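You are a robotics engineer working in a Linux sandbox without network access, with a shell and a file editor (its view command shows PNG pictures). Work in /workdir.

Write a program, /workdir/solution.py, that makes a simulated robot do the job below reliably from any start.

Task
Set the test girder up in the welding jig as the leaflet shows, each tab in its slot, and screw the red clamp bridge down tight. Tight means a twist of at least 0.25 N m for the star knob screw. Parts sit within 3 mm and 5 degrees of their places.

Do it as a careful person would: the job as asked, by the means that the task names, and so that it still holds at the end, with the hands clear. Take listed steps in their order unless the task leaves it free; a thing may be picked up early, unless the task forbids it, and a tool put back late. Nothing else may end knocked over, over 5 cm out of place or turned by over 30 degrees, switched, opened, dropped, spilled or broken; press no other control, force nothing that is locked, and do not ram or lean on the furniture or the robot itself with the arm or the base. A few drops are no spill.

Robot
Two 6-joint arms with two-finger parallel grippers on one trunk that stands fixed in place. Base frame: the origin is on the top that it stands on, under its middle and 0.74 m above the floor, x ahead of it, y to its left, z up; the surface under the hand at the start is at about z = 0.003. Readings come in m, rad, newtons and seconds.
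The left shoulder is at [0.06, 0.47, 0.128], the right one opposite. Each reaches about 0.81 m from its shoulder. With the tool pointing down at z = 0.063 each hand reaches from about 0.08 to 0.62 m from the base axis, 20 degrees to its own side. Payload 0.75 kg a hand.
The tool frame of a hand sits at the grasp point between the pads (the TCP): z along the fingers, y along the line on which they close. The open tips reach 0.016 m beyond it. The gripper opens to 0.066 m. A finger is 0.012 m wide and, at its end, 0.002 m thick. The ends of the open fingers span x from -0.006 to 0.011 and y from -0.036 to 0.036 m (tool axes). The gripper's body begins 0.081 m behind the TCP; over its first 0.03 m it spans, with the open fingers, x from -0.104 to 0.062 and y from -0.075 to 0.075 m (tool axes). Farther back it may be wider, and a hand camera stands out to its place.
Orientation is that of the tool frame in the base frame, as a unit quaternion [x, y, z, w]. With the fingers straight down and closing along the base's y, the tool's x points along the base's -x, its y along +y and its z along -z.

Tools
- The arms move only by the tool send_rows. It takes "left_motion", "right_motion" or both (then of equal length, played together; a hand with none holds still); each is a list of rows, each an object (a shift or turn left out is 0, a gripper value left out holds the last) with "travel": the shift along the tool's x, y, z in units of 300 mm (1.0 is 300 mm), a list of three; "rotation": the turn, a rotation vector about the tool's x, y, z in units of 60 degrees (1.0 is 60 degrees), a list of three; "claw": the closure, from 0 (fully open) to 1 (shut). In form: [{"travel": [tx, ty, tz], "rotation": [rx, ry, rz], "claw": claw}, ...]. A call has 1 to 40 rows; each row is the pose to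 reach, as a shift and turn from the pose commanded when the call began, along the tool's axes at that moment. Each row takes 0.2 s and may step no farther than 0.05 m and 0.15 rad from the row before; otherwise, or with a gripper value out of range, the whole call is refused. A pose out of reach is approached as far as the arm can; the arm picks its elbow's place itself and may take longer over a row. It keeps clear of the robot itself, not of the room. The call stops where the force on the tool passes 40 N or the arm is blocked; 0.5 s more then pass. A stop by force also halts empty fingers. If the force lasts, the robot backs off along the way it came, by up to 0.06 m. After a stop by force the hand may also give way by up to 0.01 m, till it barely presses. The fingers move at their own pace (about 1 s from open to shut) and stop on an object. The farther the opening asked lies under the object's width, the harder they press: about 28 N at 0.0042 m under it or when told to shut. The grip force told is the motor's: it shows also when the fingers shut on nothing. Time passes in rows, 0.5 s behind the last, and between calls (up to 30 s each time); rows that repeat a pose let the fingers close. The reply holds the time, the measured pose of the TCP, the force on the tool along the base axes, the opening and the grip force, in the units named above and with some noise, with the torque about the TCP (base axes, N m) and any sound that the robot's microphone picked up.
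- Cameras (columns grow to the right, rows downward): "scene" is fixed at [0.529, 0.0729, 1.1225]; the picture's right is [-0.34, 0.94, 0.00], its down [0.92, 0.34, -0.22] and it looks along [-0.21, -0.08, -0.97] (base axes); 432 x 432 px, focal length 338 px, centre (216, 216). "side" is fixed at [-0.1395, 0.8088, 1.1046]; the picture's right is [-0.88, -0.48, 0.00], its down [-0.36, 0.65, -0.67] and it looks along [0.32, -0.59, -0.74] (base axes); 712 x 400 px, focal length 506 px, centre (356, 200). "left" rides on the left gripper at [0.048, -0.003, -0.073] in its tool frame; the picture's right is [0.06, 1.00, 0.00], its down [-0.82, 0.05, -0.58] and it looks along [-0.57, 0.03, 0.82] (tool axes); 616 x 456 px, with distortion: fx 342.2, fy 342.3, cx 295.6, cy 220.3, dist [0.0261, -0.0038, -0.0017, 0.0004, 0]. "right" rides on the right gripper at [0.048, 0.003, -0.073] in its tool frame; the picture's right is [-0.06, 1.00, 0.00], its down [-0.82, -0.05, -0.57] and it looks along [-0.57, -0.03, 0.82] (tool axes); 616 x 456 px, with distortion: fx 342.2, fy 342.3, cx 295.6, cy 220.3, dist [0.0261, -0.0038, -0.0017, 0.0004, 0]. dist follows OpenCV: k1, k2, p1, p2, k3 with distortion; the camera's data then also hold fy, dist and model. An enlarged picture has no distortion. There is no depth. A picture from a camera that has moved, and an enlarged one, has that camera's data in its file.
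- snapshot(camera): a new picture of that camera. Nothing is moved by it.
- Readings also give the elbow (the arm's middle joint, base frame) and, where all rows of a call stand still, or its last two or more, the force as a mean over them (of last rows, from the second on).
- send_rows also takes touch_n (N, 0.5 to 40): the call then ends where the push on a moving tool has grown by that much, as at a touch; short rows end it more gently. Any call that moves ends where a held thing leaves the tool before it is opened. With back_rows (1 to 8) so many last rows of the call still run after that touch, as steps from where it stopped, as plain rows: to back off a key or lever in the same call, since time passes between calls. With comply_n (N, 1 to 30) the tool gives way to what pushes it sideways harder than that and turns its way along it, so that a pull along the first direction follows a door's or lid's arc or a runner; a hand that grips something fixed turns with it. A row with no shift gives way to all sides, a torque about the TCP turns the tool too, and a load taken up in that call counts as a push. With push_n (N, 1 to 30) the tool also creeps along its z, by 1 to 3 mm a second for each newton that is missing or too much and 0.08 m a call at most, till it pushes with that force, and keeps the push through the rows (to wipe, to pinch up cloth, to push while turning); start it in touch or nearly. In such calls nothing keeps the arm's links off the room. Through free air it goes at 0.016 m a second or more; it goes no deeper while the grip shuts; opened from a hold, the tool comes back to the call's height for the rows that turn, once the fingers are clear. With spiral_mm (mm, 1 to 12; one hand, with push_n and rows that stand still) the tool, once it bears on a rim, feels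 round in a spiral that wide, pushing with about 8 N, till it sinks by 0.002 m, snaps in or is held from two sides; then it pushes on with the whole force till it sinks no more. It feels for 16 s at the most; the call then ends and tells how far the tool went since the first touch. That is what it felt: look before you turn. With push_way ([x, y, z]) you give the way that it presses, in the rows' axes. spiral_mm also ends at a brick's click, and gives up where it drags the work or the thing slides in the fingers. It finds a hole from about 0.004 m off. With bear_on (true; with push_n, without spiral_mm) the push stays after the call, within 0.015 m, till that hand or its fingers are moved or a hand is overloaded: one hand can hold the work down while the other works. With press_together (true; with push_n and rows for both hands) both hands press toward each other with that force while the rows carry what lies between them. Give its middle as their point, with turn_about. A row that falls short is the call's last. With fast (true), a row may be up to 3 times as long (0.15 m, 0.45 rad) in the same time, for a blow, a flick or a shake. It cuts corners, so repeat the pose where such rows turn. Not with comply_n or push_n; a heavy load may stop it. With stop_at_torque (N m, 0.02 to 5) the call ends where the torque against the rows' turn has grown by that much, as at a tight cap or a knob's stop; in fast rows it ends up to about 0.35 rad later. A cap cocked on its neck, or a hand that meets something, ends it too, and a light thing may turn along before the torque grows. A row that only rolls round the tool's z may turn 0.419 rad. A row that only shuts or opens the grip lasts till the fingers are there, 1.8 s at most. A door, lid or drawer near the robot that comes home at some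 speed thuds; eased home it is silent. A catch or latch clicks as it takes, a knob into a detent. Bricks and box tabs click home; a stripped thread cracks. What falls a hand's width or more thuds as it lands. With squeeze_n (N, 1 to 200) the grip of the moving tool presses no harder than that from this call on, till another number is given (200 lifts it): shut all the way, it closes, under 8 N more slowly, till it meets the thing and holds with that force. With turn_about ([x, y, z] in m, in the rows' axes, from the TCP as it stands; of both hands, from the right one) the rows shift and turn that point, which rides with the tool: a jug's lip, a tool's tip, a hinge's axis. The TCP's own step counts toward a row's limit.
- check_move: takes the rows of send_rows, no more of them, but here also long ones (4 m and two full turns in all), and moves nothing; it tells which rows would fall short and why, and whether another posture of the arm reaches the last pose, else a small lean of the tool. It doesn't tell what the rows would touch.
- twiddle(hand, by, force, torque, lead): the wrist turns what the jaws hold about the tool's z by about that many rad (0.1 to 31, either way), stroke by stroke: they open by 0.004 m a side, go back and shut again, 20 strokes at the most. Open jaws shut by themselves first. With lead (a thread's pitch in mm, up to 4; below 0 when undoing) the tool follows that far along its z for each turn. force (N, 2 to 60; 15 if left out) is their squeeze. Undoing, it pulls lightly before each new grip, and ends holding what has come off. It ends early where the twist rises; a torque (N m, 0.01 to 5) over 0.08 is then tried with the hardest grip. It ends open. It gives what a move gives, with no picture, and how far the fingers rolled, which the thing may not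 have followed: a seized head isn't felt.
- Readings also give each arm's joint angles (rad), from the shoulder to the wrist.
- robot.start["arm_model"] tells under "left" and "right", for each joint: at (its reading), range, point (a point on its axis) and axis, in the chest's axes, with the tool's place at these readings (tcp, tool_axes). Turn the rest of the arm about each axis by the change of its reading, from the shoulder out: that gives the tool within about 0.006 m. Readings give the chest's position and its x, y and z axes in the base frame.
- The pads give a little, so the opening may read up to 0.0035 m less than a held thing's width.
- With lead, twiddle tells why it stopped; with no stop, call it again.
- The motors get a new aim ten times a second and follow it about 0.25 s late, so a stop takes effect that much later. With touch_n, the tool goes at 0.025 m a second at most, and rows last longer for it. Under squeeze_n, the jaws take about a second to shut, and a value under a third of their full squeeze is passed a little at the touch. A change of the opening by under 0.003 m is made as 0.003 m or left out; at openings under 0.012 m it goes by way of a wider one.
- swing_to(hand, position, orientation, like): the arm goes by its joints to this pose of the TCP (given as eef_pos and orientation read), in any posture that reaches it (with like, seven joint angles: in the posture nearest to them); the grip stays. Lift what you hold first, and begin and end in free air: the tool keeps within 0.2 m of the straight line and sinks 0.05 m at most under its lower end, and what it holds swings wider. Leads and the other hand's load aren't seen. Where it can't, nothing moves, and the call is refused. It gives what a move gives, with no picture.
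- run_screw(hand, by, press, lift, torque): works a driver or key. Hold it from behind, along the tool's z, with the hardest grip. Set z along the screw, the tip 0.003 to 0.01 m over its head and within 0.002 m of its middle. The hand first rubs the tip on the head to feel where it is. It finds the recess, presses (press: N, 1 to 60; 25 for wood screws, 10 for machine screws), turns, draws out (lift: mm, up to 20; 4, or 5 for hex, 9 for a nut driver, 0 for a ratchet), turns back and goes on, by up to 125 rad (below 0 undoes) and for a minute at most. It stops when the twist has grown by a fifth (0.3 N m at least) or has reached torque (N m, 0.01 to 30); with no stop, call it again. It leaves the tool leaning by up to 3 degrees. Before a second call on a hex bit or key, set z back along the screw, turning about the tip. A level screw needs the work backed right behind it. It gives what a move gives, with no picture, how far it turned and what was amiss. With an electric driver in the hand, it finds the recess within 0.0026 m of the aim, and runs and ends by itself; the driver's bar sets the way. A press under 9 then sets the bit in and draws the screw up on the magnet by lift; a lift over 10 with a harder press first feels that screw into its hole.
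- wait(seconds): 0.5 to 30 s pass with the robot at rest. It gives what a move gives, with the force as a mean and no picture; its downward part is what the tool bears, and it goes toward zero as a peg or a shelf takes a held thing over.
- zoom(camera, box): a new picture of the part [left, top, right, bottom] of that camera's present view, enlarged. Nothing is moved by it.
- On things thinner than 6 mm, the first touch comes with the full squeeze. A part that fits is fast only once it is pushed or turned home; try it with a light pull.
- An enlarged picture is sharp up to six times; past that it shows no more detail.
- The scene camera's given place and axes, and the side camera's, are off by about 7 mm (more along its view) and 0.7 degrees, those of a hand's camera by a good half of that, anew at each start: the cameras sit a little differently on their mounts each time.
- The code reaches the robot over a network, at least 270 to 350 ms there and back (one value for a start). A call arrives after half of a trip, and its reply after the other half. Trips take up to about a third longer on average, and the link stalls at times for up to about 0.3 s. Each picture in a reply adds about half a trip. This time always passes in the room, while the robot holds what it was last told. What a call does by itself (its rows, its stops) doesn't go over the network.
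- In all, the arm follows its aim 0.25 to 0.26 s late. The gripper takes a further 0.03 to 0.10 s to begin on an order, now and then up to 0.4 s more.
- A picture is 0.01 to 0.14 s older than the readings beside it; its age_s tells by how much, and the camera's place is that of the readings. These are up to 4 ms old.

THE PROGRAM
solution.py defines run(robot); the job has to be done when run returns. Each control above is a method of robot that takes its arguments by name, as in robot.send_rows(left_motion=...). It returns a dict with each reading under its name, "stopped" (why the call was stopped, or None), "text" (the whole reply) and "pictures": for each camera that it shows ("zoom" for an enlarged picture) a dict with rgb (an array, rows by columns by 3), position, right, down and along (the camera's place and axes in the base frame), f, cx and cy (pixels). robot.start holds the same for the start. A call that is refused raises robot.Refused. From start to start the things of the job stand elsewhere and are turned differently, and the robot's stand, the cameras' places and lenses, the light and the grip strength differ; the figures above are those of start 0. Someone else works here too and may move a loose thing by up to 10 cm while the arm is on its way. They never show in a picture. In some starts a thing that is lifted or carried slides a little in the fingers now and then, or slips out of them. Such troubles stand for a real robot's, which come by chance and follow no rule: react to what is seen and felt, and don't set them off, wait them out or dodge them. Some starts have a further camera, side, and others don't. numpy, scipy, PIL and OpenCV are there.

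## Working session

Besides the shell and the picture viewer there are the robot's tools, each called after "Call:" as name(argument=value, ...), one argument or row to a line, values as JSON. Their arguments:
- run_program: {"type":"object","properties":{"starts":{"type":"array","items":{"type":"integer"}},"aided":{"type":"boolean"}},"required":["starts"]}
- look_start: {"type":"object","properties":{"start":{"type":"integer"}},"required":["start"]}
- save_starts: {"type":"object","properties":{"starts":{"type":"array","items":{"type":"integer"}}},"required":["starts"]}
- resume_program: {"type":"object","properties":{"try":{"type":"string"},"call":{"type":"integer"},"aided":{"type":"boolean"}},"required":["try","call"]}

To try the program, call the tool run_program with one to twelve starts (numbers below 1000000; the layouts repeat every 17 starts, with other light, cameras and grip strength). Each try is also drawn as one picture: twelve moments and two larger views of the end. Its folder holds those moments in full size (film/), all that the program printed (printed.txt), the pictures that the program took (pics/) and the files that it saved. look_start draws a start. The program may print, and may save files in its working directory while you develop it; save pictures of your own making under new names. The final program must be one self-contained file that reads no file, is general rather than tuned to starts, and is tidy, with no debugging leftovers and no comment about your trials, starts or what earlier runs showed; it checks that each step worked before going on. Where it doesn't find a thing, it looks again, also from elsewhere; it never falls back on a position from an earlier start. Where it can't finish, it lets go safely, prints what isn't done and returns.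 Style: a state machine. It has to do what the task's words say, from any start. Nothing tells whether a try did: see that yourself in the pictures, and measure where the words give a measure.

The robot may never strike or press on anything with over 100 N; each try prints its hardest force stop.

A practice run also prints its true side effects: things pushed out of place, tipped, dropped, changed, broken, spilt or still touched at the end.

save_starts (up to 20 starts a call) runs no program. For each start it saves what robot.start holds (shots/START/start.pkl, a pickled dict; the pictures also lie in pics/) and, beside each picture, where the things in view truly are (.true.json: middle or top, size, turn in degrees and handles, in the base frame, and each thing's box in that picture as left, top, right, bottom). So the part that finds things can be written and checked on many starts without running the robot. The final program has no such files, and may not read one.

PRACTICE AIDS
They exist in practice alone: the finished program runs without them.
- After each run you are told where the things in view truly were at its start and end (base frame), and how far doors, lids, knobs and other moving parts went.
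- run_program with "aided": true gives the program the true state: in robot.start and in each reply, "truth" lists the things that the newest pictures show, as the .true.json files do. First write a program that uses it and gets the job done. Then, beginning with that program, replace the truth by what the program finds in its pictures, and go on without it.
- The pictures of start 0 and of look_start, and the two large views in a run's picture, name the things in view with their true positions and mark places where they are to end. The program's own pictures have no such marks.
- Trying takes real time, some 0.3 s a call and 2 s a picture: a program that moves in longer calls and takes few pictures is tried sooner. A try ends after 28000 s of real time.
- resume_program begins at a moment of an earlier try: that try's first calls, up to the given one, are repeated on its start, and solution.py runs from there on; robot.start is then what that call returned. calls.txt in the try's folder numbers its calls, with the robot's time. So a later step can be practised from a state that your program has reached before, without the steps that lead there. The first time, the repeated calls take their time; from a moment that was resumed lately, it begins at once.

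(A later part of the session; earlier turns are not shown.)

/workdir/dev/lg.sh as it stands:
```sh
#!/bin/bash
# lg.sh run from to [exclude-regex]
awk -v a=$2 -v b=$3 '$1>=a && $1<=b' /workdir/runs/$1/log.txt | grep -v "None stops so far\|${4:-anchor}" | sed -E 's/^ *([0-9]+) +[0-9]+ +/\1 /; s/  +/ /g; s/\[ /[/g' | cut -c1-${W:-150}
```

```bash
cd /workdir; cat solution.py; ls runs | tail -8; cp -r src src_v11 2>/dev/null; wc -l src/*.py
```

```text
import sys; sys.path.insert(0,'/workdir/dev'); import tracer
def run(robot): tracer.go(robot, ck=None, stop=lambda job,name: job.setbacks>8, state=None)
029_start19
029_start22
029_start24
029_start30
030_start34
030_start35
030_start38
030_start40
   172 src/a_geom.py
   205 src/b_shape.py
   317 src/c_models.py
   594 src/d_vision.py
   380 src/e_arm.py
   372 src/f_world.py
   484 src/g_plan.py
   249 src/h_crew.py
   523 src/i_job.py
  3296 total
```

Call:
run_program(
  starts=[42,43,44,45],
  aided=true,
)

```text
start 42: the program ran to its end; ended at 2076 s after 1036 calls; force stops 0; side effects: none; picture: runs/031_start42/film.png
truly, at the start (base frame, m): dark bottom flange middle [0.226, 0.485, 0.023], turned -90.0 degrees; bright top flange middle [0.316, 0.485, 0.023], turned -90.0 degrees; long web plate middle [0.385, 0.485, 0.04], turned -90.0 degrees; narrow stiffener middle [0.452, 0.597, 0.037], turned -90.0 degrees; narrow stiffener middle [0.452, 0.552, 0.037], turned -90.0 degrees; narrow stiffener middle [0.452, 0.507, 0.037], turned -90.0 degrees; narrow stiffener middle [0.452, 0.462, 0.037], turned -90.0 degrees; girder end plate middle [0.452, 0.417, 0.037], turned -90.0 degrees; girder end plate middle [0.452, 0.372, 0.037], turned -90.0 degrees; yellow stop disc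 middle [0.386, 0.184, 0.017], turned -9.0 degrees; yellow stop disc middle [0.3, -0.175, 0.023], turned -90.0 degrees; yellow stop disc middle [0.086, -0.047, 0.017], turned -140.0 degrees; yellow stop disc middle [0.231, -0.03, 0.015], turned 4.0 degrees; yellow stop disc middle [0.478, 0.012, 0.017], turned 98.0 degrees; yellow stop disc middle [0.154, -0.147, 0.017], turned -2.0 degrees; brass earth stud middle [0.452, -0.099, 0.058], turned -90.0 degrees
truly, at the end (base frame, m): dark bottom flange middle [0.278, 0.15, 0.033], turned 90.0 degrees; bright top flange middle [0.277, 0.15, 0.099], turned 90.0 degrees; long web plate middle [0.278, 0.15, 0.066], turned 90.0 degrees; narrow stiffener middle [0.262, 0.121, 0.063], turned -90.0 degrees; narrow stiffener middle [0.262, 0.177, 0.063], turned -90.0 degrees; narrow stiffener middle [0.293, 0.121, 0.063], turned -90.0 degrees; narrow stiffener middle [0.294, 0.177, 0.063], turned -90.0 degrees; girder end plate middle [0.277, 0.054, 0.063], turned -90.0 degrees; girder end plate middle [0.278, 0.245, 0.063], turned -90.0 degrees; yellow stop disc middle [0.278, 0.275, 0.027], turned -39.0 degrees; yellow stop disc middle [0.278, 0.025, 0.027], turned -45.0 degrees; yellow stop disc middle [0.328, 0.075, 0.027], turned 146.0 degrees; yellow stop disc middle [0.228, 0.225, 0.027], turned -57.0 degrees; yellow stop disc middle [0.328, 0.225, 0.027], turned -38.0 degrees; yellow stop disc middle [0.228, 0.075, 0.027], turned -62.0 degrees; brass earth stud middle [0.328, 0.025, 0.042], turned -45.0 degrees
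Trouble: the left arm stopped: out of reach
Trouble: the left arm stopped: stopped in row 10 (left hand): the held thing left the tool; the commanded pose is now the measured one
The girder is set up and clamped.
calls 1036 real 2572 s cpu 140 s seated 19

start 43: the program ran to its end; ended at 2115 s after 1038 calls; force stops 0; side effects: none; picture: runs/031_start43/film.png
truly, at the start (base frame, m): dark bottom flange middle [0.226, 0.335, 0.023], turned -90.0 degrees; bright top flange middle [0.316, 0.335, 0.023], turned -90.0 degrees; long web plate middle [0.385, 0.335, 0.04], turned -90.0 degrees; narrow stiffener middle [0.452, 0.447, 0.037], turned -90.0 degrees; narrow stiffener middle [0.452, 0.402, 0.037], turned -90.0 degrees; narrow stiffener middle [0.452, 0.357, 0.037], turned -90.0 degrees; narrow stiffener middle [0.452, 0.312, 0.037], turned -90.0 degrees; girder end plate middle [0.452, 0.267, 0.037], turned -90.0 degrees; girder end plate middle [0.452, 0.222, 0.037], turned -90.0 degrees; yellow stop disc middle [0.239, -0.499, 0.017], turned -103.0 degrees; yellow stop disc middle [0.161, -0.301, 0.017], turned 85.0 degrees; yellow stop disc middle [0.171, -0.137, 0.017], turned -76.0 degrees; yellow stop disc middle [0.167, -0.215, 0.017], turned -107.0 degrees; yellow stop disc middle [0.136, -0.021, 0.017], turned -1.0 degrees; yellow stop disc middle [0.463, -0.494, 0.017], turned 31.0 degrees; brass earth stud middle [0.452, -0.249, 0.058], turned -90.0 degrees
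truly, at the end (base frame, m): dark bottom flange middle [0.278, -0.001, 0.033], turned -90.0 degrees; bright top flange middle [0.277, -0.001, 0.099], turned -90.0 degrees; long web plate middle [0.278, -0.001, 0.066], turned -90.0 degrees; narrow stiffener middle [0.293, 0.027, 0.063], turned -90.0 degrees; narrow stiffener middle [0.262, 0.028, 0.063], turned 90.0 degrees; narrow stiffener middle [0.262, -0.029, 0.063], turned -90.0 degrees; narrow stiffener middle [0.293, -0.029, 0.063], turned -89.0 degrees; girder end plate middle [0.278, 0.095, 0.063], turned -89.0 degrees; girder end plate middle [0.278, -0.097, 0.063], turned -90.0 degrees; yellow stop disc middle [0.278, -0.125, 0.027], turned -42.0 degrees; yellow stop disc middle [0.228, -0.075, 0.027], turned 85.0 degrees; yellow stop disc middle [0.328, 0.075, 0.027], turned -165.0 degrees; yellow stop disc middle [0.228, 0.075, 0.027], turned -92.0 degrees; yellow stop disc middle [0.278, 0.125, 0.027], turned -29.0 degrees; yellow stop disc middle [0.328, -0.075, 0.027], turned 93.0 degrees; brass earth stud middle [0.328, -0.125, 0.042], turned -75.0 degrees
Trouble: the end plate does not go into its seat
The girder is set up and clamped.
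calls 1038 real 2568 s cpu 143 s seated 19

start 44: the program ran to its end; ended at 2237 s after 1062 calls; force stops 0; side effects: none; picture: runs/031_start44/film.png
truly, at the start (base frame, m): dark bottom flange middle [0.226, 0.485, 0.023], turned -90.0 degrees; bright top flange middle [0.316, 0.485, 0.023], turned -90.0 degrees; long web plate middle [0.385, 0.485, 0.04], turned -90.0 degrees; narrow stiffener middle [0.452, 0.597, 0.037], turned -90.0 degrees; narrow stiffener middle [0.452, 0.552, 0.037], turned -90.0 degrees; narrow stiffener middle [0.452, 0.507, 0.037], turned -90.0 degrees; narrow stiffener middle [0.452, 0.462, 0.037], turned -90.0 degrees; girder end plate middle [0.452, 0.417, 0.037], turned -90.0 degrees; girder end plate middle [0.452, 0.372, 0.037], turned -90.0 degrees; yellow stop disc middle [0.132, -0.052, 0.017], turned 75.0 degrees; yellow stop disc middle [0.382, -0.031, 0.017], turned -168.0 degrees; yellow stop disc middle [0.249, -0.182, 0.015], turned 17.0 degrees; yellow stop disc middle [0.669, -0.154, 0.017], turned 94.0 degrees; yellow stop disc middle [0.273, -0.038, 0.017], turned 161.0 degrees; yellow stop disc middle [0.165, -0.264, 0.017], turned -86.0 degrees; brass earth stud middle [0.452, -0.099, 0.058], turned -90.0 degrees
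truly, at the end (base frame, m): dark bottom flange middle [0.278, 0.149, 0.033], turned -91.0 degrees; bright top flange middle [0.278, 0.15, 0.099], turned 90.0 degrees; long web plate middle [0.278, 0.149, 0.066], turned 89.0 degrees; narrow stiffener middle [0.262, 0.121, 0.063], turned -91.0 degrees; narrow stiffener middle [0.293, 0.121, 0.063], turned -90.0 degrees; narrow stiffener middle [0.263, 0.177, 0.063], turned -91.0 degrees; narrow stiffener middle [0.294, 0.177, 0.063], turned -91.0 degrees; girder end plate middle [0.278, 0.053, 0.063], turned -90.0 degrees; girder end plate middle [0.279, 0.245, 0.063], turned -90.0 degrees; yellow stop disc middle [0.278, 0.275, 0.027], turned 29.0 degrees; yellow stop disc middle [0.328, 0.075, 0.027], turned -168.0 degrees; yellow stop disc middle [0.228, 0.075, 0.027], turned -15.0 degrees; yellow stop disc middle [0.228, 0.225, 0.027], turned 153.0 degrees; yellow stop disc middle [0.328, 0.225, 0.027], turned -155.0 degrees; yellow stop disc middle [0.278, 0.025, 0.027], turned -72.0 degrees; brass earth stud middle [0.328, 0.025, 0.042], turned -46.0 degrees
The girder is set up and clamped.
calls 1062 real 2756 s cpu 146 s seated 19

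start 45: the program ran to its end; ended at 2086 s after 978 calls; force stops 0; side effects: none; picture: runs/031_start45/film.png
truly, at the start (base frame, m): dark bottom flange middle [0.227, 0.385, 0.023], turned -90.0 degrees; bright top flange middle [0.316, 0.385, 0.023], turned -90.0 degrees; long web plate middle [0.385, 0.385, 0.04], turned -90.0 degrees; narrow stiffener middle [0.452, 0.497, 0.037], turned -90.0 degrees; narrow stiffener middle [0.452, 0.452, 0.037], turned -90.0 degrees; narrow stiffener middle [0.452, 0.407, 0.037], turned -90.0 degrees; narrow stiffener middle [0.452, 0.362, 0.037], turned -90.0 degrees; girder end plate middle [0.452, 0.317, 0.037], turned -90.0 degrees; girder end plate middle [0.452, 0.272, 0.037], turned -90.0 degrees; yellow stop disc middle [0.131, -0.329, 0.017], turned -97.0 degrees; yellow stop disc middle [0.207, -0.312, 0.017], turned -158.0 degrees; yellow stop disc middle [0.531, -0.261, 0.017], turned 172.0 degrees; yellow stop disc middle [0.53, -0.401, 0.017], turned -75.0 degrees; yellow stop disc middle [0.369, -0.127, 0.021], turned 4.0 degrees; yellow stop disc middle [0.423, -0.437, 0.017], turned -117.0 degrees; brass earth stud middle [0.452, -0.199, 0.058], turned -90.0 degrees
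truly, at the end (base frame, m): dark bottom flange middle [0.277, 0.049, 0.033], turned -90.0 degrees; bright top flange middle [0.277, 0.049, 0.099], turned -90.0 degrees; long web plate middle [0.277, 0.05, 0.066], turned -90.0 degrees; narrow stiffener middle [0.262, 0.078, 0.063], turned 90.0 degrees; narrow stiffener middle [0.293, 0.021, 0.063], turned -90.0 degrees; narrow stiffener middle [0.293, 0.077, 0.063], turned -90.0 degrees; narrow stiffener middle [0.262, 0.021, 0.063], turned 90.0 degrees; girder end plate middle [0.278, -0.047, 0.063], turned -90.0 degrees; girder end plate middle [0.278, 0.145, 0.063], turned -90.0 degrees; yellow stop disc middle [0.228, 0.125, 0.027], turned 173.0 degrees; yellow stop disc middle [0.228, -0.025, 0.027], turned -158.0 degrees; yellow stop disc middle [0.328, 0.125, 0.027], turned 146.0 degrees; yellow stop disc middle [0.328, -0.025, 0.027], turned -1.0 degrees; yellow stop disc middle [0.278, 0.175, 0.027], turned 62.0 degrees; yellow stop disc middle [0.278, -0.075, 0.027], turned -57.0 degrees; brass earth stud middle [0.328, -0.075, 0.042], turned -76.0 degrees
The girder is set up and clamped.
calls 978 real 2537 s cpu 130 s seated 19
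```

View /workdir/runs/031_start42/film.png

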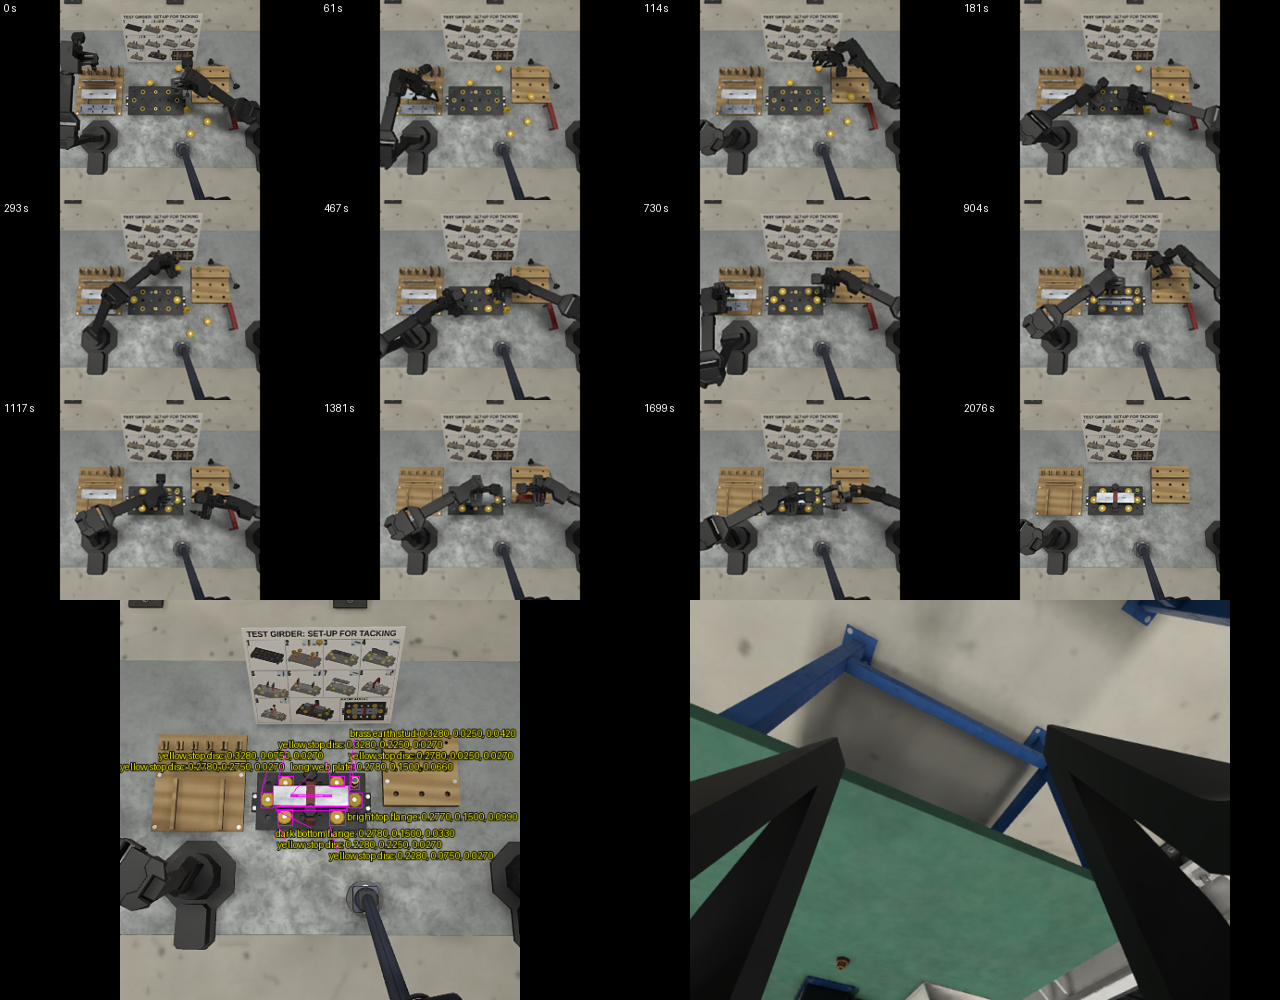

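```bash
cd /workdir; cat dev/sum.sh; for s in 42 43 44 45; do echo == $s; dev/sum.sh runs/031_start$s 2>&1 | tail -30 | cut -c1-200; done
```

```text
#!/bin/bash
# sum.sh run : one line per move, with troubles
awk '/== grasp|TROUBLE|VERIFY.*(LEANS|not seated)|== search|== give_up|== finish|== straighten|== put_back|STOP|Traceback|Error|cpu|sound|stopped/' /workdir/runs/$1/log.txt | grep -v "torque grew" | sed -E 's/^ *([0-9]+) +[0-9]+ +/\1 /; s/  +/ /g; s/\[ /[/g; s/\.([] ])/\1/g; s/== grasp //; s/(left|right) /\1:/; s/left:/L /; s/right:/R /; s/stop disc/disc/; s/star knob //; s/cost /c/' | cut -c1-${W:-130}
== 42
awk: fatal: cannot open file `/workdir/runs/runs/031_start42/log.txt' for reading: No such file or directory
== 43
awk: fatal: cannot open file `/workdir/runs/runs/031_start43/log.txt' for reading: No such file or directory
== 44
awk: fatal: cannot open file `/workdir/runs/runs/031_start44/log.txt' for reading: No such file or directory
== 45
awk: fatal: cannot open file `/workdir/runs/runs/031_start45/log.txt' for reading: No such file or directory
```

```bash
cd /workdir; for s in 42 43 44 45; do echo == $s; dev/sum.sh 031_start$s 2>&1 | grep -E "TROUBLE|VERIFY|search|straighten|put_back|STOP|sound|stopped|finish" | cut -c1-160; grep -E "torque grew|TWIST|== pull_tight|== reseat" runs/031_start$s/log.txt | tail -12 | cut -c1-220; done
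```

```text
== 42
323 !! TROUBLE the L arm stopped: out of reach
340 call send_rows {} stopped in row 10 (L hand): the held thing left the tool; the commanded pose is now the measured one stopped
341 !! TROUBLE the L arm stopped: stopped in row 10 (left hand): the held thing left the tool; the commanded pose is now the measu
688 VERIFY clamp bridge not seated [0.2 0 -0.8] [0.3 -0.3 0 ]°
1035 == finish 
 930  2331    call send_rows {} stopped in row 3 (left hand): the torque grew by the amount asked; the commanded pose is now the measured one stopped in row 3 (left hand): the torque grew by the amount asked; the command
 931  2334 == pull_tight 
1023  2538    call send_rows {} stopped in row 6 (left hand): the torque grew by the amount asked; the commanded pose is now the measured one stopped in row 6 (left hand): the torque grew by the amount asked; the command
1024  2541 == pull_tight 
== 43
600 !! TROUBLE the end plate does not go into its seat
601 == put_back 
625 VERIFY end plate not seated [0.7 -0.6 -0.5] [-0.1 0 0.3]°
717 VERIFY clamp bridge not seated [1.9 -10 0.3] [0 -0.3 1.8]°
1037 == finish 
 940  2381    call send_rows {} stopped in row 8 (right hand): the torque grew by the amount asked; the commanded pose is now the measured one stopped in row 8 (right hand): the torque grew by the amount asked; the comma
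 941  2383 == pull_tight 
1028  2549    call send_rows {} stopped in row 13 (right hand): the torque grew by the amount asked; the commanded pose is now the measured one stopped in row 13 (right hand): the torque grew by the amount asked; the com
1029  2550 == pull_tight 
== 44
726 VERIFY clamp bridge not seated [1.5 -2.1 -0.9] [0.3 0 0 ]°
1061 == finish 
 961  2541    call send_rows {} stopped in row 6 (left hand): the torque grew by the amount asked; the commanded pose is now the measured one stopped in row 6 (left hand): the torque grew by the amount asked; the command
 962  2543 == pull_tight 
1052  2734    call send_rows {} stopped in row 4 (left hand): the torque grew by the amount asked; the commanded pose is now the measured one stopped in row 4 (left hand): the torque grew by the amount asked; the command
1053  2736 == pull_tight 
== 45
977 == finish 
 871  2311    call send_rows {} stopped in row 12 (left hand): the torque grew by the amount asked; the commanded pose is now the measured one stopped in row 12 (left hand): the torque grew by the amount asked; the comma
 872  2313 == pull_tight 
 965  2509    call send_rows {} stopped in row 13 (left hand): the torque grew by the amount asked; the commanded pose is now the measured one stopped in row 13 (left hand): the torque grew by the amount asked; the comma
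 966  2511 == pull_tight 
```

```bash
cd /workdir; cat src/i_job.py
```

```text
from h_crew import *  # dev

# ---------------------------------------------------------------- the job

PATIENCE = 24
STROKE = 6 * 2 * math.pi / 7
# The wrist's own friction counts in its reading, so both lie above the 0.25 N m that the screws need.
TWIST_NEEDED, TWIST_AIMED = 0.42, 0.58


class Job(Crew):
    """The state machine: each state is a method that returns the next one."""

    def __init__(self, robot):
        super().__init__(robot)
        self.planner = Planner(self.world, self.arms)
        self.move = self.giver = self.lost = None
        self.gates, self.tight = [], []
        self.tries = self.retreats = self.progress = self.setbacks = 0
        self.ready = self.searched = False

    def run(self, state):
        while state:
            try:
                state = state()
            except (Trouble, self.robot.Refused) as trouble:
                print(f"Trouble: {trouble}")
                state = self.recover if self.patient() else self.give_up

    def patient(self):
        """Count one more attempt; returns whether the job has moved on lately."""
        done = sum(bool(part.seat) for part in self.world.parts) + len(self.tight)
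        self.setbacks = 0 if done > self.progress else self.setbacks + 1
        self.progress = max(self.progress, done)
        return self.setbacks < PATIENCE

    # -- getting to know the place

    def wake(self):
        for arm in self.arms:
            arm.sync()
        return self.survey

    def survey(self):
        world = self.world
        for view in self.overviews():
            if not world.jig:
                world.find_jig(view)
            if world.jig and world.anchor(view, world.jig):
                world.find_fixtures(view)
                world.find_missing(view)
                if world.rack and world.block and world.leaflet:
                    break
        if not world.jig or not world.rack:
            raise Trouble("the jig or the rack is not to be seen")
        return self.learn_arms

    def learn_arms(self):
        world, views = self.world, []
        for arm in self.arms:
            views += self.calibrate(arm)
            self.travel(arm, arm.rest)
        world.pole.pose = pose(np.mean([arm.foot.place - arm.footing for arm in self.arms], axis=0))
        for fixture in world.fixtures[1:]:
            fit = align(views, [fixture], world.bodies(fixture), fixture.middle, spread((2, 2, 0.05), (0, 0, 0.5)))
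            if fit.support > 0.2:
                for body in [fixture] + [p for p in world.parts if p.distance(fixture, 3 * MM) < 3 * MM]:
                    body.pose = fit.moved(body.pose)
        self.ready = True
        return self.take_stock(views)

    def take_stock(self, views):
        """Make sure of every part, so that none stands unseen in the arms' way."""
        world = self.world
        self.settle_doubts()
        for view in views:
            world.find_missing(view, world.jig.place, 0.3)
        self.settle_doubts()
        self.sweep(NEEDED, None)
        return self.choose

    def search(self):
        """Look again for the parts that the next step needs, and at what seems to be in their way."""
        world, seats = self.world, self.world.open_seats()
        kind, loose = seats[0].kind, [part for part in world.parts if not part.seat]
        wanted = [part for part in loose if part.kind is kind] + [Body(kind.shape, seat.pose) for seat in seats]
        for part in loose:
            if part in wanted or (part.shape.paint != PLAIN and min(part.distance(b, 0.03) for b in wanted) < 0.03):
                self.examine(part)
        if world.missing(kind):
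            view = self.scene_view()
            world.anchor(view, world.jig)
            world.find_missing(view)
            self.settle_doubts()
        self.seek(kind)
        self.searched = True
        return self.choose

    def retrace(self):
        kind, self.lost = self.lost, None
        self.seek(kind)
        return self.choose

    def shove(self):
        """Push a part that no grip suits, or that lies in the way, out of its tight place."""
        self.searched = False
        found = self.planner.next_shove(self.world.open_seats())
        if not found:
            return self.search
        part, stance, shift = found
        arm = stance.arm
        self.make_way(arm, [stance.q])
        arm.spread_fingers(0)
        self.travel(arm, arm.joints_for(shifted(stance.tool, Z * SHOVE_RISE)))
        self.sight(arm, part.spot)
        arm.poise(shifted(stance.tool, Z * 15 * MM), -Z, [PINCH], 1.2 * MM)
        if arm.advance(stance.tool, -Z, 0) < 3 * MM:
            arm.reach(shifted(arm.tool(), shift + unit(shift) * 3 * MM), 15 * MM, 0.004)
            part.pose = shifted(part.pose, shift)
        arm.reach(shifted(arm.tool(), Z * SHOVE_RISE - unit(shift) * 5 * MM), 10 * MM)
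        part.doubtful = True
        self.examine(part)
        return self.choose

    # -- one part

    def choose(self):
        seats = self.world.open_seats()
        if not self.patient():
            return self.give_up
        if self.lost:
            return self.retrace
        for part in self.world.parts:
            self.move = part.leans and self.planner.again(part, part.seat)
            if self.move:
                return self.grasp
        if not seats:
            return self.tighten
        known = any(part.kind is seats[0].kind and not part.seat for part in self.world.parts)
        self.move = self.planner.next_move(seats) if known else None
        if self.move:
            self.searched = False
            return self.inspect
        return self.shove if known and self.searched else self.search

    def inspect(self):
        """Look at the part and its neighbours from near by, and plan the move again."""
        part, seat = self.move.part, self.move.seat
        self.make_way(self.move.pick.arm, [self.move.pick.q])
        was_seated, part.seat = part.seat, None
        if not self.examine(part, self.move.pick) or (not was_seated and self.world.claim(part)):
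            return self.choose
        self.move = self.planner.again(part, seat)
        return self.grasp if self.move else self.choose

    def hover(self):
        """Bring the open hand before the part, and look at it from there."""
        part, pick = self.move.part, self.move.pick
        arm = pick.arm
        self.make_way(arm, [pick.q])
        self.travel(arm, arm.joints_for(pick.tool @ pose(-Z * pick.back)))
        arm.spread_fingers(pick.opening)
        return self.sight(arm, part.spot)

    def straddle(self):
        """Bring the open fingers to both sides of the part; returns the tool's pose that was aimed at."""
        part, pick = self.move.part, self.move.pick
        arm, tool = pick.arm, part.twin_near(pick.at) @ pick.local
        way, play = tool[:3, 2], (pick.opening - pick.grip.width) / 2
        arm.poise(shifted(tool, -way * 20 * MM), way, [PINCH], play / 4)
        short = arm.advance(tool, way, 0)
        if short > 1.5 * MM and arm.advance(tool, way, min(short, 5 * MM), 1.5) > 4 * MM:
            raise Trouble(f"the fingers do not get down to the {part.name}")
        return tool

    def grasp(self):
        part, pick = self.move.part, self.move.pick
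        arm, view = pick.arm, self.hover()
        if part.seat:
            self.world.check_seated([view], part.kind)
            if not part.leans:
                return self.choose
        elif self.world.follow([view], part, part.near(part.cov + part.loose(1.2, 1.5)),
                               part.near(part.loose(5, 6), 5), least=0.27 if pick.grip.width < 8 * MM else 0.38) is False:
            raise Trouble(f"the {part.name} is no longer where it was")
        tool = self.straddle()
        arm.spread_fingers(0)
        if not self.holds(arm):
            raise Trouble(f"the fingers did not close on the {part.name}")
        off = apply(inv(arm.tool()), apply(tool, PINCH)) - PINCH
        if part.seat:
            arm.take(part, inv(arm.tool()) @ part.pose)
            return self.straighten
        arm.take(part, part.kind.twin_near(pose(off * (1, 0, 1)) @ inv(pick.grip.tool), inv(tool) @ part.pose))
        if self.giver:
            giver, self.giver = self.giver, None
            self.withdraw(giver)
        else:
            self.tries = self.retreats = 0
            arm.reach(shifted(arm.tool(), Z * pick.rise), 5 * MM)
        return self.carry

    def straighten(self):
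        """Stand a plate up that has tipped in its slot."""
        part, arm = self.move.part, self.move.pick.arm
        arm.reach(slid_to(part.seat.pose, part.pose) @ inv(arm.hold), 1.2 * MM, 2 * MM)
        part.seat = None
        return self.release

    def holds(self, arm):
        width = self.move.pick.grip.width
        return 0.7 * width - 1.5 * MM < arm.width < width + 6 * MM

    def gauge(self, arm, gate=None, odds=3):
        """Measure how a part lies in the fingers, given the odds against its having slid.

        At a gate the other hand looks too; where the two views disagree, each gives way as far as it is in doubt.
        """
        part, world = arm.load, self.world
        if not self.holds(arm):
            raise Trouble(f"the {part.name} has left the fingers")
        own, *other = views = self.views(arm, bool(gate))
        world.check_seated(views, gate and gate.guide)
        arm.trim(own)
        slack = [own.slack(part.spot) + view.slack(part.spot) for view in other]
        edge_on = not gate and arm.width < 8 * MM
        fit = world.track(views, part, *arm.slides(odds)[:1 if edge_on else None], slack=slack)
        if gate and fit is False:
            fit = world.track(views, part, *arm.swings(), slack=slack, least=0.45)
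            fit = fit or world.track(views, part, arm.slides(odds)[0], slack=slack, least=0.2)
            if fit is False:
                raise Trouble(f"the {part.name} is not where it should be in the fingers")
        arm.hold = inv(arm.tool()) @ part.pose
        if gate and fit:
            step = own.slack(fit.pivot) @ np.linalg.solve(slack[0], fit.slips[1])
            arm.base, part.pose = nudged(arm.base, step, fit.pivot), nudged(part.pose, step, fit.pivot)

    def views(self, arm, watched):
        """The hand's own view of the moving part and, if it is watched, the other's view of it and of its seat."""
        part = self.move.part
        views = [self.sight(arm, part.spot)]
        if watched:
            corners = np.vstack([apply(at, part.shape.hull) for at in (part.pose, self.move.seat.pose)])
            size = max(0.17, 0.04 + norm(np.ptp(corners, axis=0)))
            views.append(self.sight(self.other(arm), (corners.min(0) + corners.max(0)) / 2, size))
        return views

    def goal(self, gate=None, height=None):
        """The pose of the moving part in its seat, or at a gate, or at a height in line with a gate."""
        seat, place = self.move.seat, self.move.place
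        at = seat.kind.twin_near(self.world.guided(seat, gate and gate.guide), place.tool @ place.arm.hold)
        if gate:
            at = shifted(at, seat.pose[:3, :3] @ np.r_[gate.shift[:2], gate.shift[2] if height is None else height])
        return at

    def carry(self):
        """See how the part lies in the fingers, and bring it over its seat with the other hand looking on."""
        move = self.move
        arm = move.pick.arm
        self.gauge(arm)
        found = self.planner.held(arm, move.pick.grip, [move.seat])
        return self.bring(*found) if found and (move.place or found[0].cost < HANDOVER) else self.offer

    def offer(self):
        """Hold the part out to the other hand, which can take it by a grip that suits the seat better."""
        move, arm = self.move, self.move.pick.arm
        end = self.planner.site(move.part, move.seat)
        places = [place for each in self.arms for place in end.shortlist(each)]
        handover = cheapest_handover(move.part, arm, Grip(inv(arm.hold), move.pick.grip.width, 0), places)
        stances = handover and self.planner.meeting(arm, self.other(arm), move.pick.grip, handover)
        self.tries += 1
        if not stances or self.tries > 5:
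            raise Trouble(f"the {move.part.name} can't be set as it is held")
        giving, taking = stances
        self.make_way(arm, [giving.q])
        self.travel(arm, giving.q)
        self.gauge(arm)
        if not finger_gap(Grip(inv(arm.hold), giving.grip.width, 0), Grip(taking.local, taking.grip.width, 0)):
            return self.offer
        self.giver, move.pick, move.place = giving, taking, handover.place
        return self.grasp

    def bring(self, place, seat):
        move, arm = self.move, place.arm
        move.place, move.seat = place, seat
        self.gates, self.tries = list(seat.gates), 0
        aside = seat.pose[:3, :3] @ (seat.gates[0].shift * (1, 1, 0)) if seat.gates else np.zeros(3)
        postures = [place.q, arm.joints_for(place.tool @ pose(-Z * place.back)),
                    arm.joints_for(shifted(place.tool, aside + Z * (place.rise + 5 * MM)))]
        self.make_way(arm, postures)
        self.travel(arm, postures[-1])
        if not seat.gates:
            return self.set_down
        self.watch(arm, Body(arm.load.shape, self.goal(seat.gates[-1])), postures)
        self.gauge(arm, seat.gates[0])
        return self.line_up

    def line_up(self):
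        """Bring the part to its next gate, as the cameras measure it."""
        arm, gate = self.move.pick.arm, self.gates[0]
        toes = Body(arm.load.shape, self.goal(gate)).toes
        for _ in range(3):
            arm.poise(self.goal(gate) @ inv(arm.hold), -Z, apply(arm.hold, toes), gate.play)
            self.gauge(arm, gate, 6)
            across, along = arm.miss(self.goal(gate) @ inv(arm.hold), -Z, apply(arm.hold, toes))
            if across < 1.4 * gate.play and abs(along) < 3.5 * MM:
                break
        if norm(gate.shift[:2]) > 2 * MM:
            self.gates.pop(0)
            return self.line_up
        return self.insert

    def insert(self):
        """Lower the part from its gate to the next one or into its seat, and feel for the way in if it stays up."""
        part, arm, gate = self.move.part, self.move.pick.arm, self.gates[0]
        last = len(self.gates) == 1
        goal = self.goal(gate, 0 if last else self.gates[1].shift[2] + 12 * MM)
        blocked = arm.advance(goal @ inv(arm.hold), -Z, 3 * MM) > 2.5 * MM
        if blocked and self.tries:
            arm.press(7, spiral_mm=2.5)
        self.gauge(arm, gate, 4 if blocked else 8)
        toes = Body(part.shape, goal).toes
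        miss = apply(part.pose, toes) - apply(goal, toes)
        heights = miss[:, 2]
        # Fingertips that reach past the part's underside touch down first; it then falls that little way.
        fall = min(4 * MM, -room(arm.fingers(goal @ inv(arm.hold), arm.width), self.world.fixtures, 0))
        down = max(heights.mean(), heights.max() - 2.2 * MM) < self.move.seat.proud + fall
        if (down and norm(miss.mean(0)[:2]) < 3.5 * MM) or (not last and heights.max() < 50 * MM):
            self.gates.pop(0)
            return self.release if last else self.line_up
        self.tries += 1
        arm.reach(shifted(arm.tool(), Z * (max(gate.shift[2] - heights.min(), 0) + 6 * MM)), 4 * MM, 0.004)
        self.gauge(arm, gate)
        if self.tries == 4 or not self.planner.held(arm, self.move.pick.grip, [self.move.seat]):
            raise Trouble(f"the {part.name} does not go into its seat")
        return self.line_up

    def set_down(self):
        """Stand the part on a level top."""
        arm = self.move.pick.arm
        arm.poise(shifted(self.goal(), Z * 12 * MM) @ inv(arm.hold), -Z, [PINCH], 4 * MM)
        arm.advance(self.goal() @ inv(arm.hold), -Z, 5 * MM)
        return self.release

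    def release(self):
        self.withdraw(self.move.place)
        return self.verify

    @staticmethod
    def withdraw(stance):
        arm = stance.arm
        arm.relax()
        arm.take(None, None)
        arm.spread_fingers(max(stance.opening, 14 * MM))
        arm.reach(arm.tool() @ pose(-Z * stance.back), 10 * MM)

    def verify(self):
        """See whether the part has stayed where it was put."""
        move, world = self.move, self.world
        part, arm = move.part, move.pick.arm
        views = self.views(arm, bool(move.seat.gates))
        world.check_seated(views, *UPRIGHT_PLATES * (part.kind in UPRIGHT_PLATES))
        guesses = [part.near(part.loose(2, 3), 3)]
        if move.seat in world.open_seats():
            guesses += part.stands(slid_to(move.seat.pose, part.twin_near(move.seat.pose)))
        seen = world.track(views, part, *guesses, slack=[view.slack(part.spot) for view in views])
        if not seen and not self.examine(part):
            self.sweep([part.kind], part.spot)
        elif move.seat in world.open_seats() and not world.claim(part):
            part.failures.append((arm, move.pick.grip))
        self.move = None
        return self.choose

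    # -- the screws

    def tighten(self):
        """Bring a hand straight over a screw that is not tight yet."""
        slack = [part for part in self.world.seated(SCREW) if part not in self.tight]
        if not slack:
            return self.finish
        part = slack[0]
        site = self.planner.site(part, holds=[(arm, KNOB) for arm in self.arms])
        if not site.options:
            raise Trouble(f"no hand gets over the {part.name}")
        hold = min(site.options, key=lambda hold: site.options[hold][0].cost + part.failures.count(hold))
        stance = site.options[hold][0]
        stance.opening, stance.back = OPEN, 18 * MM
        self.move, self.tries = Move(part, stance, stance, part.seat, 0), 0
        stance.arm.spread_fingers(OPEN)
        other = self.other(stance.arm)
        self.travel(other, other.rest)
        self.hover()
        return self.turn

    def thread_left(self):
        """Measure how far the screw under the hand still has to go down."""
        part, arm = self.move.part, self.move.pick.arm
        guesses = [part.near(part.loose((0.4, 0.4, 2), 0.4)), part.near(part.loose((1, 1, 6), 1.5), 5)]
        if not self.world.track([self.sight(arm, part.spot)], part, *guesses):
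            part.seat = None
            raise Trouble(f"the {part.name} is not in its hole")
        return part.place[2] - JIG_TOP - BRIDGE_TOP

    def turn(self):
        """One stroke of the wrist: back with the fingers open, and on with the knob between them."""
        part, arm = self.move.part, self.move.pick.arm
        arm.spread_fingers(58 * MM)
        arm.roll(-STROKE / 2)
        before, left = part.place[2], self.thread_left()
        self.tries = 0 if part.place[2] < before - 0.6 * MM else self.tries + 1
        if self.tries > 4:
            return self.reseat if left > 7 * MM else self.recover
        arm.reach(part.twin_near(arm.tool() @ inv(KNOB.tool)) @ KNOB.tool, 2.5 * MM)
        arm.spread_fingers(0)
        if not self.holds(arm):
            raise Trouble(f"the fingers did not close on the {part.name}")
        resisted = arm.roll(STROKE / 2, 0.4 if left > 2.5 * MM else 0.12, stop_at_torque=0.15)
        return self.pull_tight if resisted or arm.twist > 0.2 else self.turn

    def reseat(self):
        """Take out a screw whose thread does not catch, to put it in anew."""
        part, pick = self.move.part, self.move.pick
        pick.arm.reach(pick.arm.tool() @ pose(-Z * pick.back), 10 * MM)
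        part.seat, self.move = None, self.planner.again(part, part.seat)
        return self.grasp if self.move and self.patient() else self.choose

    def pull_tight(self):
        """Turn on by small steps until the twist is well past what is asked, or the fingers slip."""
        part, pick = self.move.part, self.move.pick
        arm, most = pick.arm, 0.0
        for _ in range(20):
            if most > TWIST_AIMED or arm.twist < most - 0.15 or arm.command[5] > arm.limits[5, 1] - 0.1:
                break
            arm.roll(arm.command[5] + 0.04)
            most = max(most, arm.twist)
        arm.relax()
        arm.spread_fingers(58 * MM)
        if most < TWIST_NEEDED:
            return self.turn
        if self.thread_left() > 1.5 * MM:
            raise Trouble(f"the {part.name} jams above the bridge")
        self.tight.append(part)
        arm.reach(arm.tool() @ pose(-Z * pick.back), 10 * MM)
        self.move = None
        return self.choose

    # -- endings and mishaps

    def recover(self):
        """Get the hand clear after a trouble, and set down what it still holds."""
        if not self.ready:
            return self.survey
        if not self.move:
            return self.choose
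        part, pick = self.move.part, self.move.pick
        arm = pick.arm
        part.failures.append((arm, pick.grip))
        reply = self.robot.wait(seconds=1)
        for each in self.arms:
            each.read(reply)
        if arm.load and self.holds(arm):
            return self.put_back
        if arm.load:
            self.forget(part)
            self.lost = part.kind
            arm.take(None, None)
        if self.giver:
            self.move.pick, self.move.place, self.giver = self.giver, None, None
        else:
            self.move = None
        if clearance(arm, arm.q, self.obstacles(arm), 15 * MM) < 15 * MM:
            arm.spread_fingers(max(arm.width, pick.opening))
            arm.reach(arm.tool() @ pose(-Z * pick.back), 10 * MM)
        return self.carry if self.move else self.choose

    def put_back(self):
        """Lift the held part clear and take it to a berth, from where it can be picked up anew.

        If that fails it goes on a level top, and if that fails too, straight down.
        """
        part, pick = self.move.part, self.move.pick
        arm, self.retreats = pick.arm, self.retreats + 1
        for _ in range(6):
            if self.retreats < 3 and clearance(arm, arm.q, self.obstacles(arm), 10 * MM) < 10 * MM:
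                arm.reach(shifted(arm.tool(), Z * 20 * MM), 8 * MM)
        berths = [berth for berth in self.world.berths(part, part.place, 0)
                  if berth.on is not self.world.jig and self.retreats < (2 if berth.gates else 4)]
        found = self.planner.held(arm, pick.grip, berths)
        if found:
            return self.bring(*found)
        self.let_go(arm)
        return self.recover

    def let_go(self, arm):
        """Lower what an arm holds until it touches, and open the fingers."""
        for _ in range(4):
            height = arm.tool()[2, 3]
            if arm.press(3) or arm.tool()[2, 3] > height - 50 * MM:
                break
        arm.spread_fingers(arm.width + 12 * MM)
        arm.reach(arm.tool() @ pose(-Z * 50 * MM), 10 * MM)

    def give_up(self):
        for arm in self.arms:
            with contextlib.suppress(Trouble, self.robot.Refused):
                if arm.load:
                    self.let_go(arm)
            arm.take(None, None)
        return self.finish

    def finish(self):
        for arm in self.arms:
            with contextlib.suppress(Trouble, self.robot.Refused):
                self.travel(arm, arm.rest)
        undone = [f"{count - len(self.world.seated(kind))} x {kind.name} not set" for kind, count in NEEDED.items()
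                  if len(self.world.seated(kind)) < count]
        undone += [f"{2 - len(self.tight)} x {SCREW.name} not tight"] * (len(self.tight) < 2)
        print("Not done: " + "; ".join(undone) if undone else "The girder is set up and clamped.")


def run(robot):
    job = Job(robot)
    job.run(job.wake)
```

```bash
cd /workdir; W=170 dev/lg.sh 031_start42 305 350 | head -90
```

```text
306 advance right 5 short -0.3 miss [0.3 0.5 -0.3] [0.2 0.3 0. ]° w23.3 F [4. 6. 13.]
308 track r+l brass stud True g0 m67/62/60/59 s0.47 a115 st1.8 [1. 0.1 0.2] [-0.4 0.1 0. ]° slip 0.0 0.3 at [321.9 31.3 64.2] ERR [0.2 0.3 0.2] tilt 0/0
308 GAUGE toes [0.1 0.3 0.1] turn [-0.3 0.2 0.1] hold [0.4 -0.1 -0.4] [0.1 0.5 0.1]°
308 == release 
310 claw right 41.8 -> 42.2 moved [-0.3 0. 0.3] [0.2 0. 0. ]°
311 follow right 2 miss [0.5 -0.7 1.5] [-0. 0.1 -0.1]° at [323. 14. 117.] w42.2 F [-2. 0. -6.]
311 == verify 
313 track r+l brass stud True g1 m71/79 s0.48 a119 st0.7 [0. 0. -0.3] [0.2 -0.3 -44.7]° slip 0.1 0.1 at [321.6 31.2 64. ] ERR [0.1 0.3 0. ] tilt 0/0
313 VERIFY brass stud seated [0.1 0.3 0. ] [0. 0. 0.]°
313 == choose 
313 == inspect left bottom flange [220. 491. 23.] -> jig [0. 0. 0.] lean 20/20 cost 2.0
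314 follow left 1 miss [2.1 0.9 0.2] [-0.3 0.1 0.1]° at [223. 555. 167.] w65.8 F [-3. -6. -3.]
315 track l top flange True g0 m85 s0.75 a83 st0.8 [1.1 -0.3 -0.4] [-0. -0. -0.4]° at [310.3 490.7 22.6] ERR [0.9 -0.2 -0.4] tilt 0/0
315 track l bottom flange True g0 m235/230 s0.88 a191 st0.6 [-0.1 -0.1 -0.4] [-0.1 -0.4 -0. ]° at [219.6 491. 22.6] ERR [0.2 0.1 -0.4] tilt 0/0
315 == grasp left bottom flange [220. 491. 23.] -> jig [0. 0. 0.] lean 20/20 cost 2.0
316 follow left 1 miss [-0.3 0.4 -0.3] [0.5 -0.1 -0.1]° at [219. 546. 77.] w65.8 F [6. 8. -0.]
317 claw left 66.0 -> 65.8 moved [-0. -0. 0.1] [0.1 -0.1 0.1]°
318 track l bottom flange True g0 m179/171 s0.84 a152 st0.9 [-0. 0.2 -1. ] [0.9 0.7 0. ]° at [219.6 491.2 21.6] ERR [0.2 0.3 -1.4] tilt 0/1
319 follow left 3 miss [0.2 -0.7 -0.6] [0.1 -0.4 -0.2]° at [220. 536. 53.] w65.8 F [-0. 2. 5.]
322 call send_rows {} None left hand out of reach, approached as far as the arm can: row 4 (row 4: the arm would meet the robot's body; short by 0.003 m and 0.0 rad)
323 sync left OK [-0.2 0. -0.3] [0.1 0.1 -0.2]°
323 !! TROUBLE the left arm stopped: out of reach
323 == recover 
324 call wait {'seconds': 1} None 
325 claw left 66.0 -> 65.8 moved [-0. 0. 0.1] [0. 0. 0.]°
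326 follow left 2 miss [-0.8 -0.2 0.9] [0.1 0. 0.2]° at [218. 546. 82.] w65.8 F [1. -1. -7.]
326 == choose 
326 == inspect left bottom flange [220. 491. 22.] -> jig [0. 0. 0.] lean 29/29 cost 2.2
327 follow left 1 miss [-0.2 0.4 -0. ] [-0.1 -0.1 -0.2]° at [222. 555. 164.] w65.8 F [-4. -7. -3.]
328 track l top flange True g0 m82 s0.73 a81 st0.4 [0.1 0. -0.2] [-0.2 -0. -0.1]° at [310.4 490.8 22.4] ERR [1. -0.1 -0.6] tilt 0/0
328 track l bottom flange True g0 m235/231 s0.87 a192 st1.4 [0. -0.3 0.9] [-0.9 -0.6 -0. ]° at [219.6 491. 22.5] ERR [0.1 0.1 -0.5] tilt 0/0
328 == grasp left bottom flange [220. 491. 22.] -> jig [0. 0. 0.] lean 30/29 cost 2.2
329 follow left 1 miss [-0.8 -1.1 0.3] [0.2 -0.1 0. ]° at [219. 554. 73.] w65.8 F [4. 8. -2.]
330 claw left 66.0 -> 65.8 moved [-0.1 -0.2 -0.1] [-0. -0. -0.]°
331 track l bottom flange True g0 m184/177 s0.83 a157 st0.9 [-0. 0. -0.7] [1. 0.8 0. ]° at [219.6 490.9 21.8] ERR [0.2 0.1 -1.2] tilt 0/1
332 follow left 3 miss [0.8 1. 0.2] [0.3 -0.1 -0. ]° at [221. 543. 52.] w65.8 F [-0. 1. 5.]
336 advance left 4 short -0.6 miss [0.2 0.4 -0.9] [0.1 -0.1 0. ]° w65.8 F [0. 1. 4.]
337 claw left 0.0 -> 55.9 moved [-0.1 -0.2 -0.1] [-0. -0. -0.]°
338 follow left 1 miss [-1.2 0.4 -2. ] [0. 0.4 0.1]° at [219. 533. 51.] w55.9 F [-0. 0. -14.]
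338 == carry 
339 track l bottom flange True g1 m36/132/130/129 s0.75 a128 st1.4 [-0. 1. -3.7] [7.9 0.4 -0. ]° at [218.6 491.9 35.7] ERR [0.2 0.1 -0.3] tilt 9/9
339 HOLD [-2.9 -0.1 3. ] [-0.3 -8. -0.2]°
340 call send_rows {} stopped in row 10 (left hand): the held thing left the tool; the commanded pose is now the measured one stopped in row 10 (left hand): the held thin
341 sync left OK [-0.4 -0.3 0.3] [-0.1 0.1 -0.2]°
341 !! TROUBLE the left arm stopped: stopped in row 10 (left hand): the held thing left the tool; the commanded pose is now the measured one
341 == recover 
342 call wait {'seconds': 1} None 
342 == choose 
342 == retrace 
343 follow left 1 miss [-0.9 -0.1 0.6] [-0.1 0.2 0.5]° at [253. 526. 188.] w0.0 F [1. 1. -6.]
344 claw left 66.0 -> 65.5 moved [-0.3 0.6 1. ] [0.2 -0.2 -0.6]°
346 follow left 1 miss [-0.1 -0.8 -0.7] [-0. 0.3 -0.1]° at [333. 360. 188.] w65.5 F [-8. 4. -4.]
348 follow left 1 miss [-1.2 0.7 0.2] [-0.4 0.2 -0. ]° at [188. 317. 158.] w65.5 F [3. -9. 1.]
349 find 3 bottom flange 3.4s 0.82[237. 535. 21.] t175 ERR [-0.2 -0.1 0.4] tilt 5/5
349 == choose 
349 == inspect left bottom flange [237. 535. 21.] -> jig [0. 0. 0.] lean 4/0 cost 0.3
350 follow left 1 miss [-1.2 0.5 -1.7] [0.2 -0.1 -0.6]° at [234. 491. 169.] w65.5 F [7. 0. 4.]
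```

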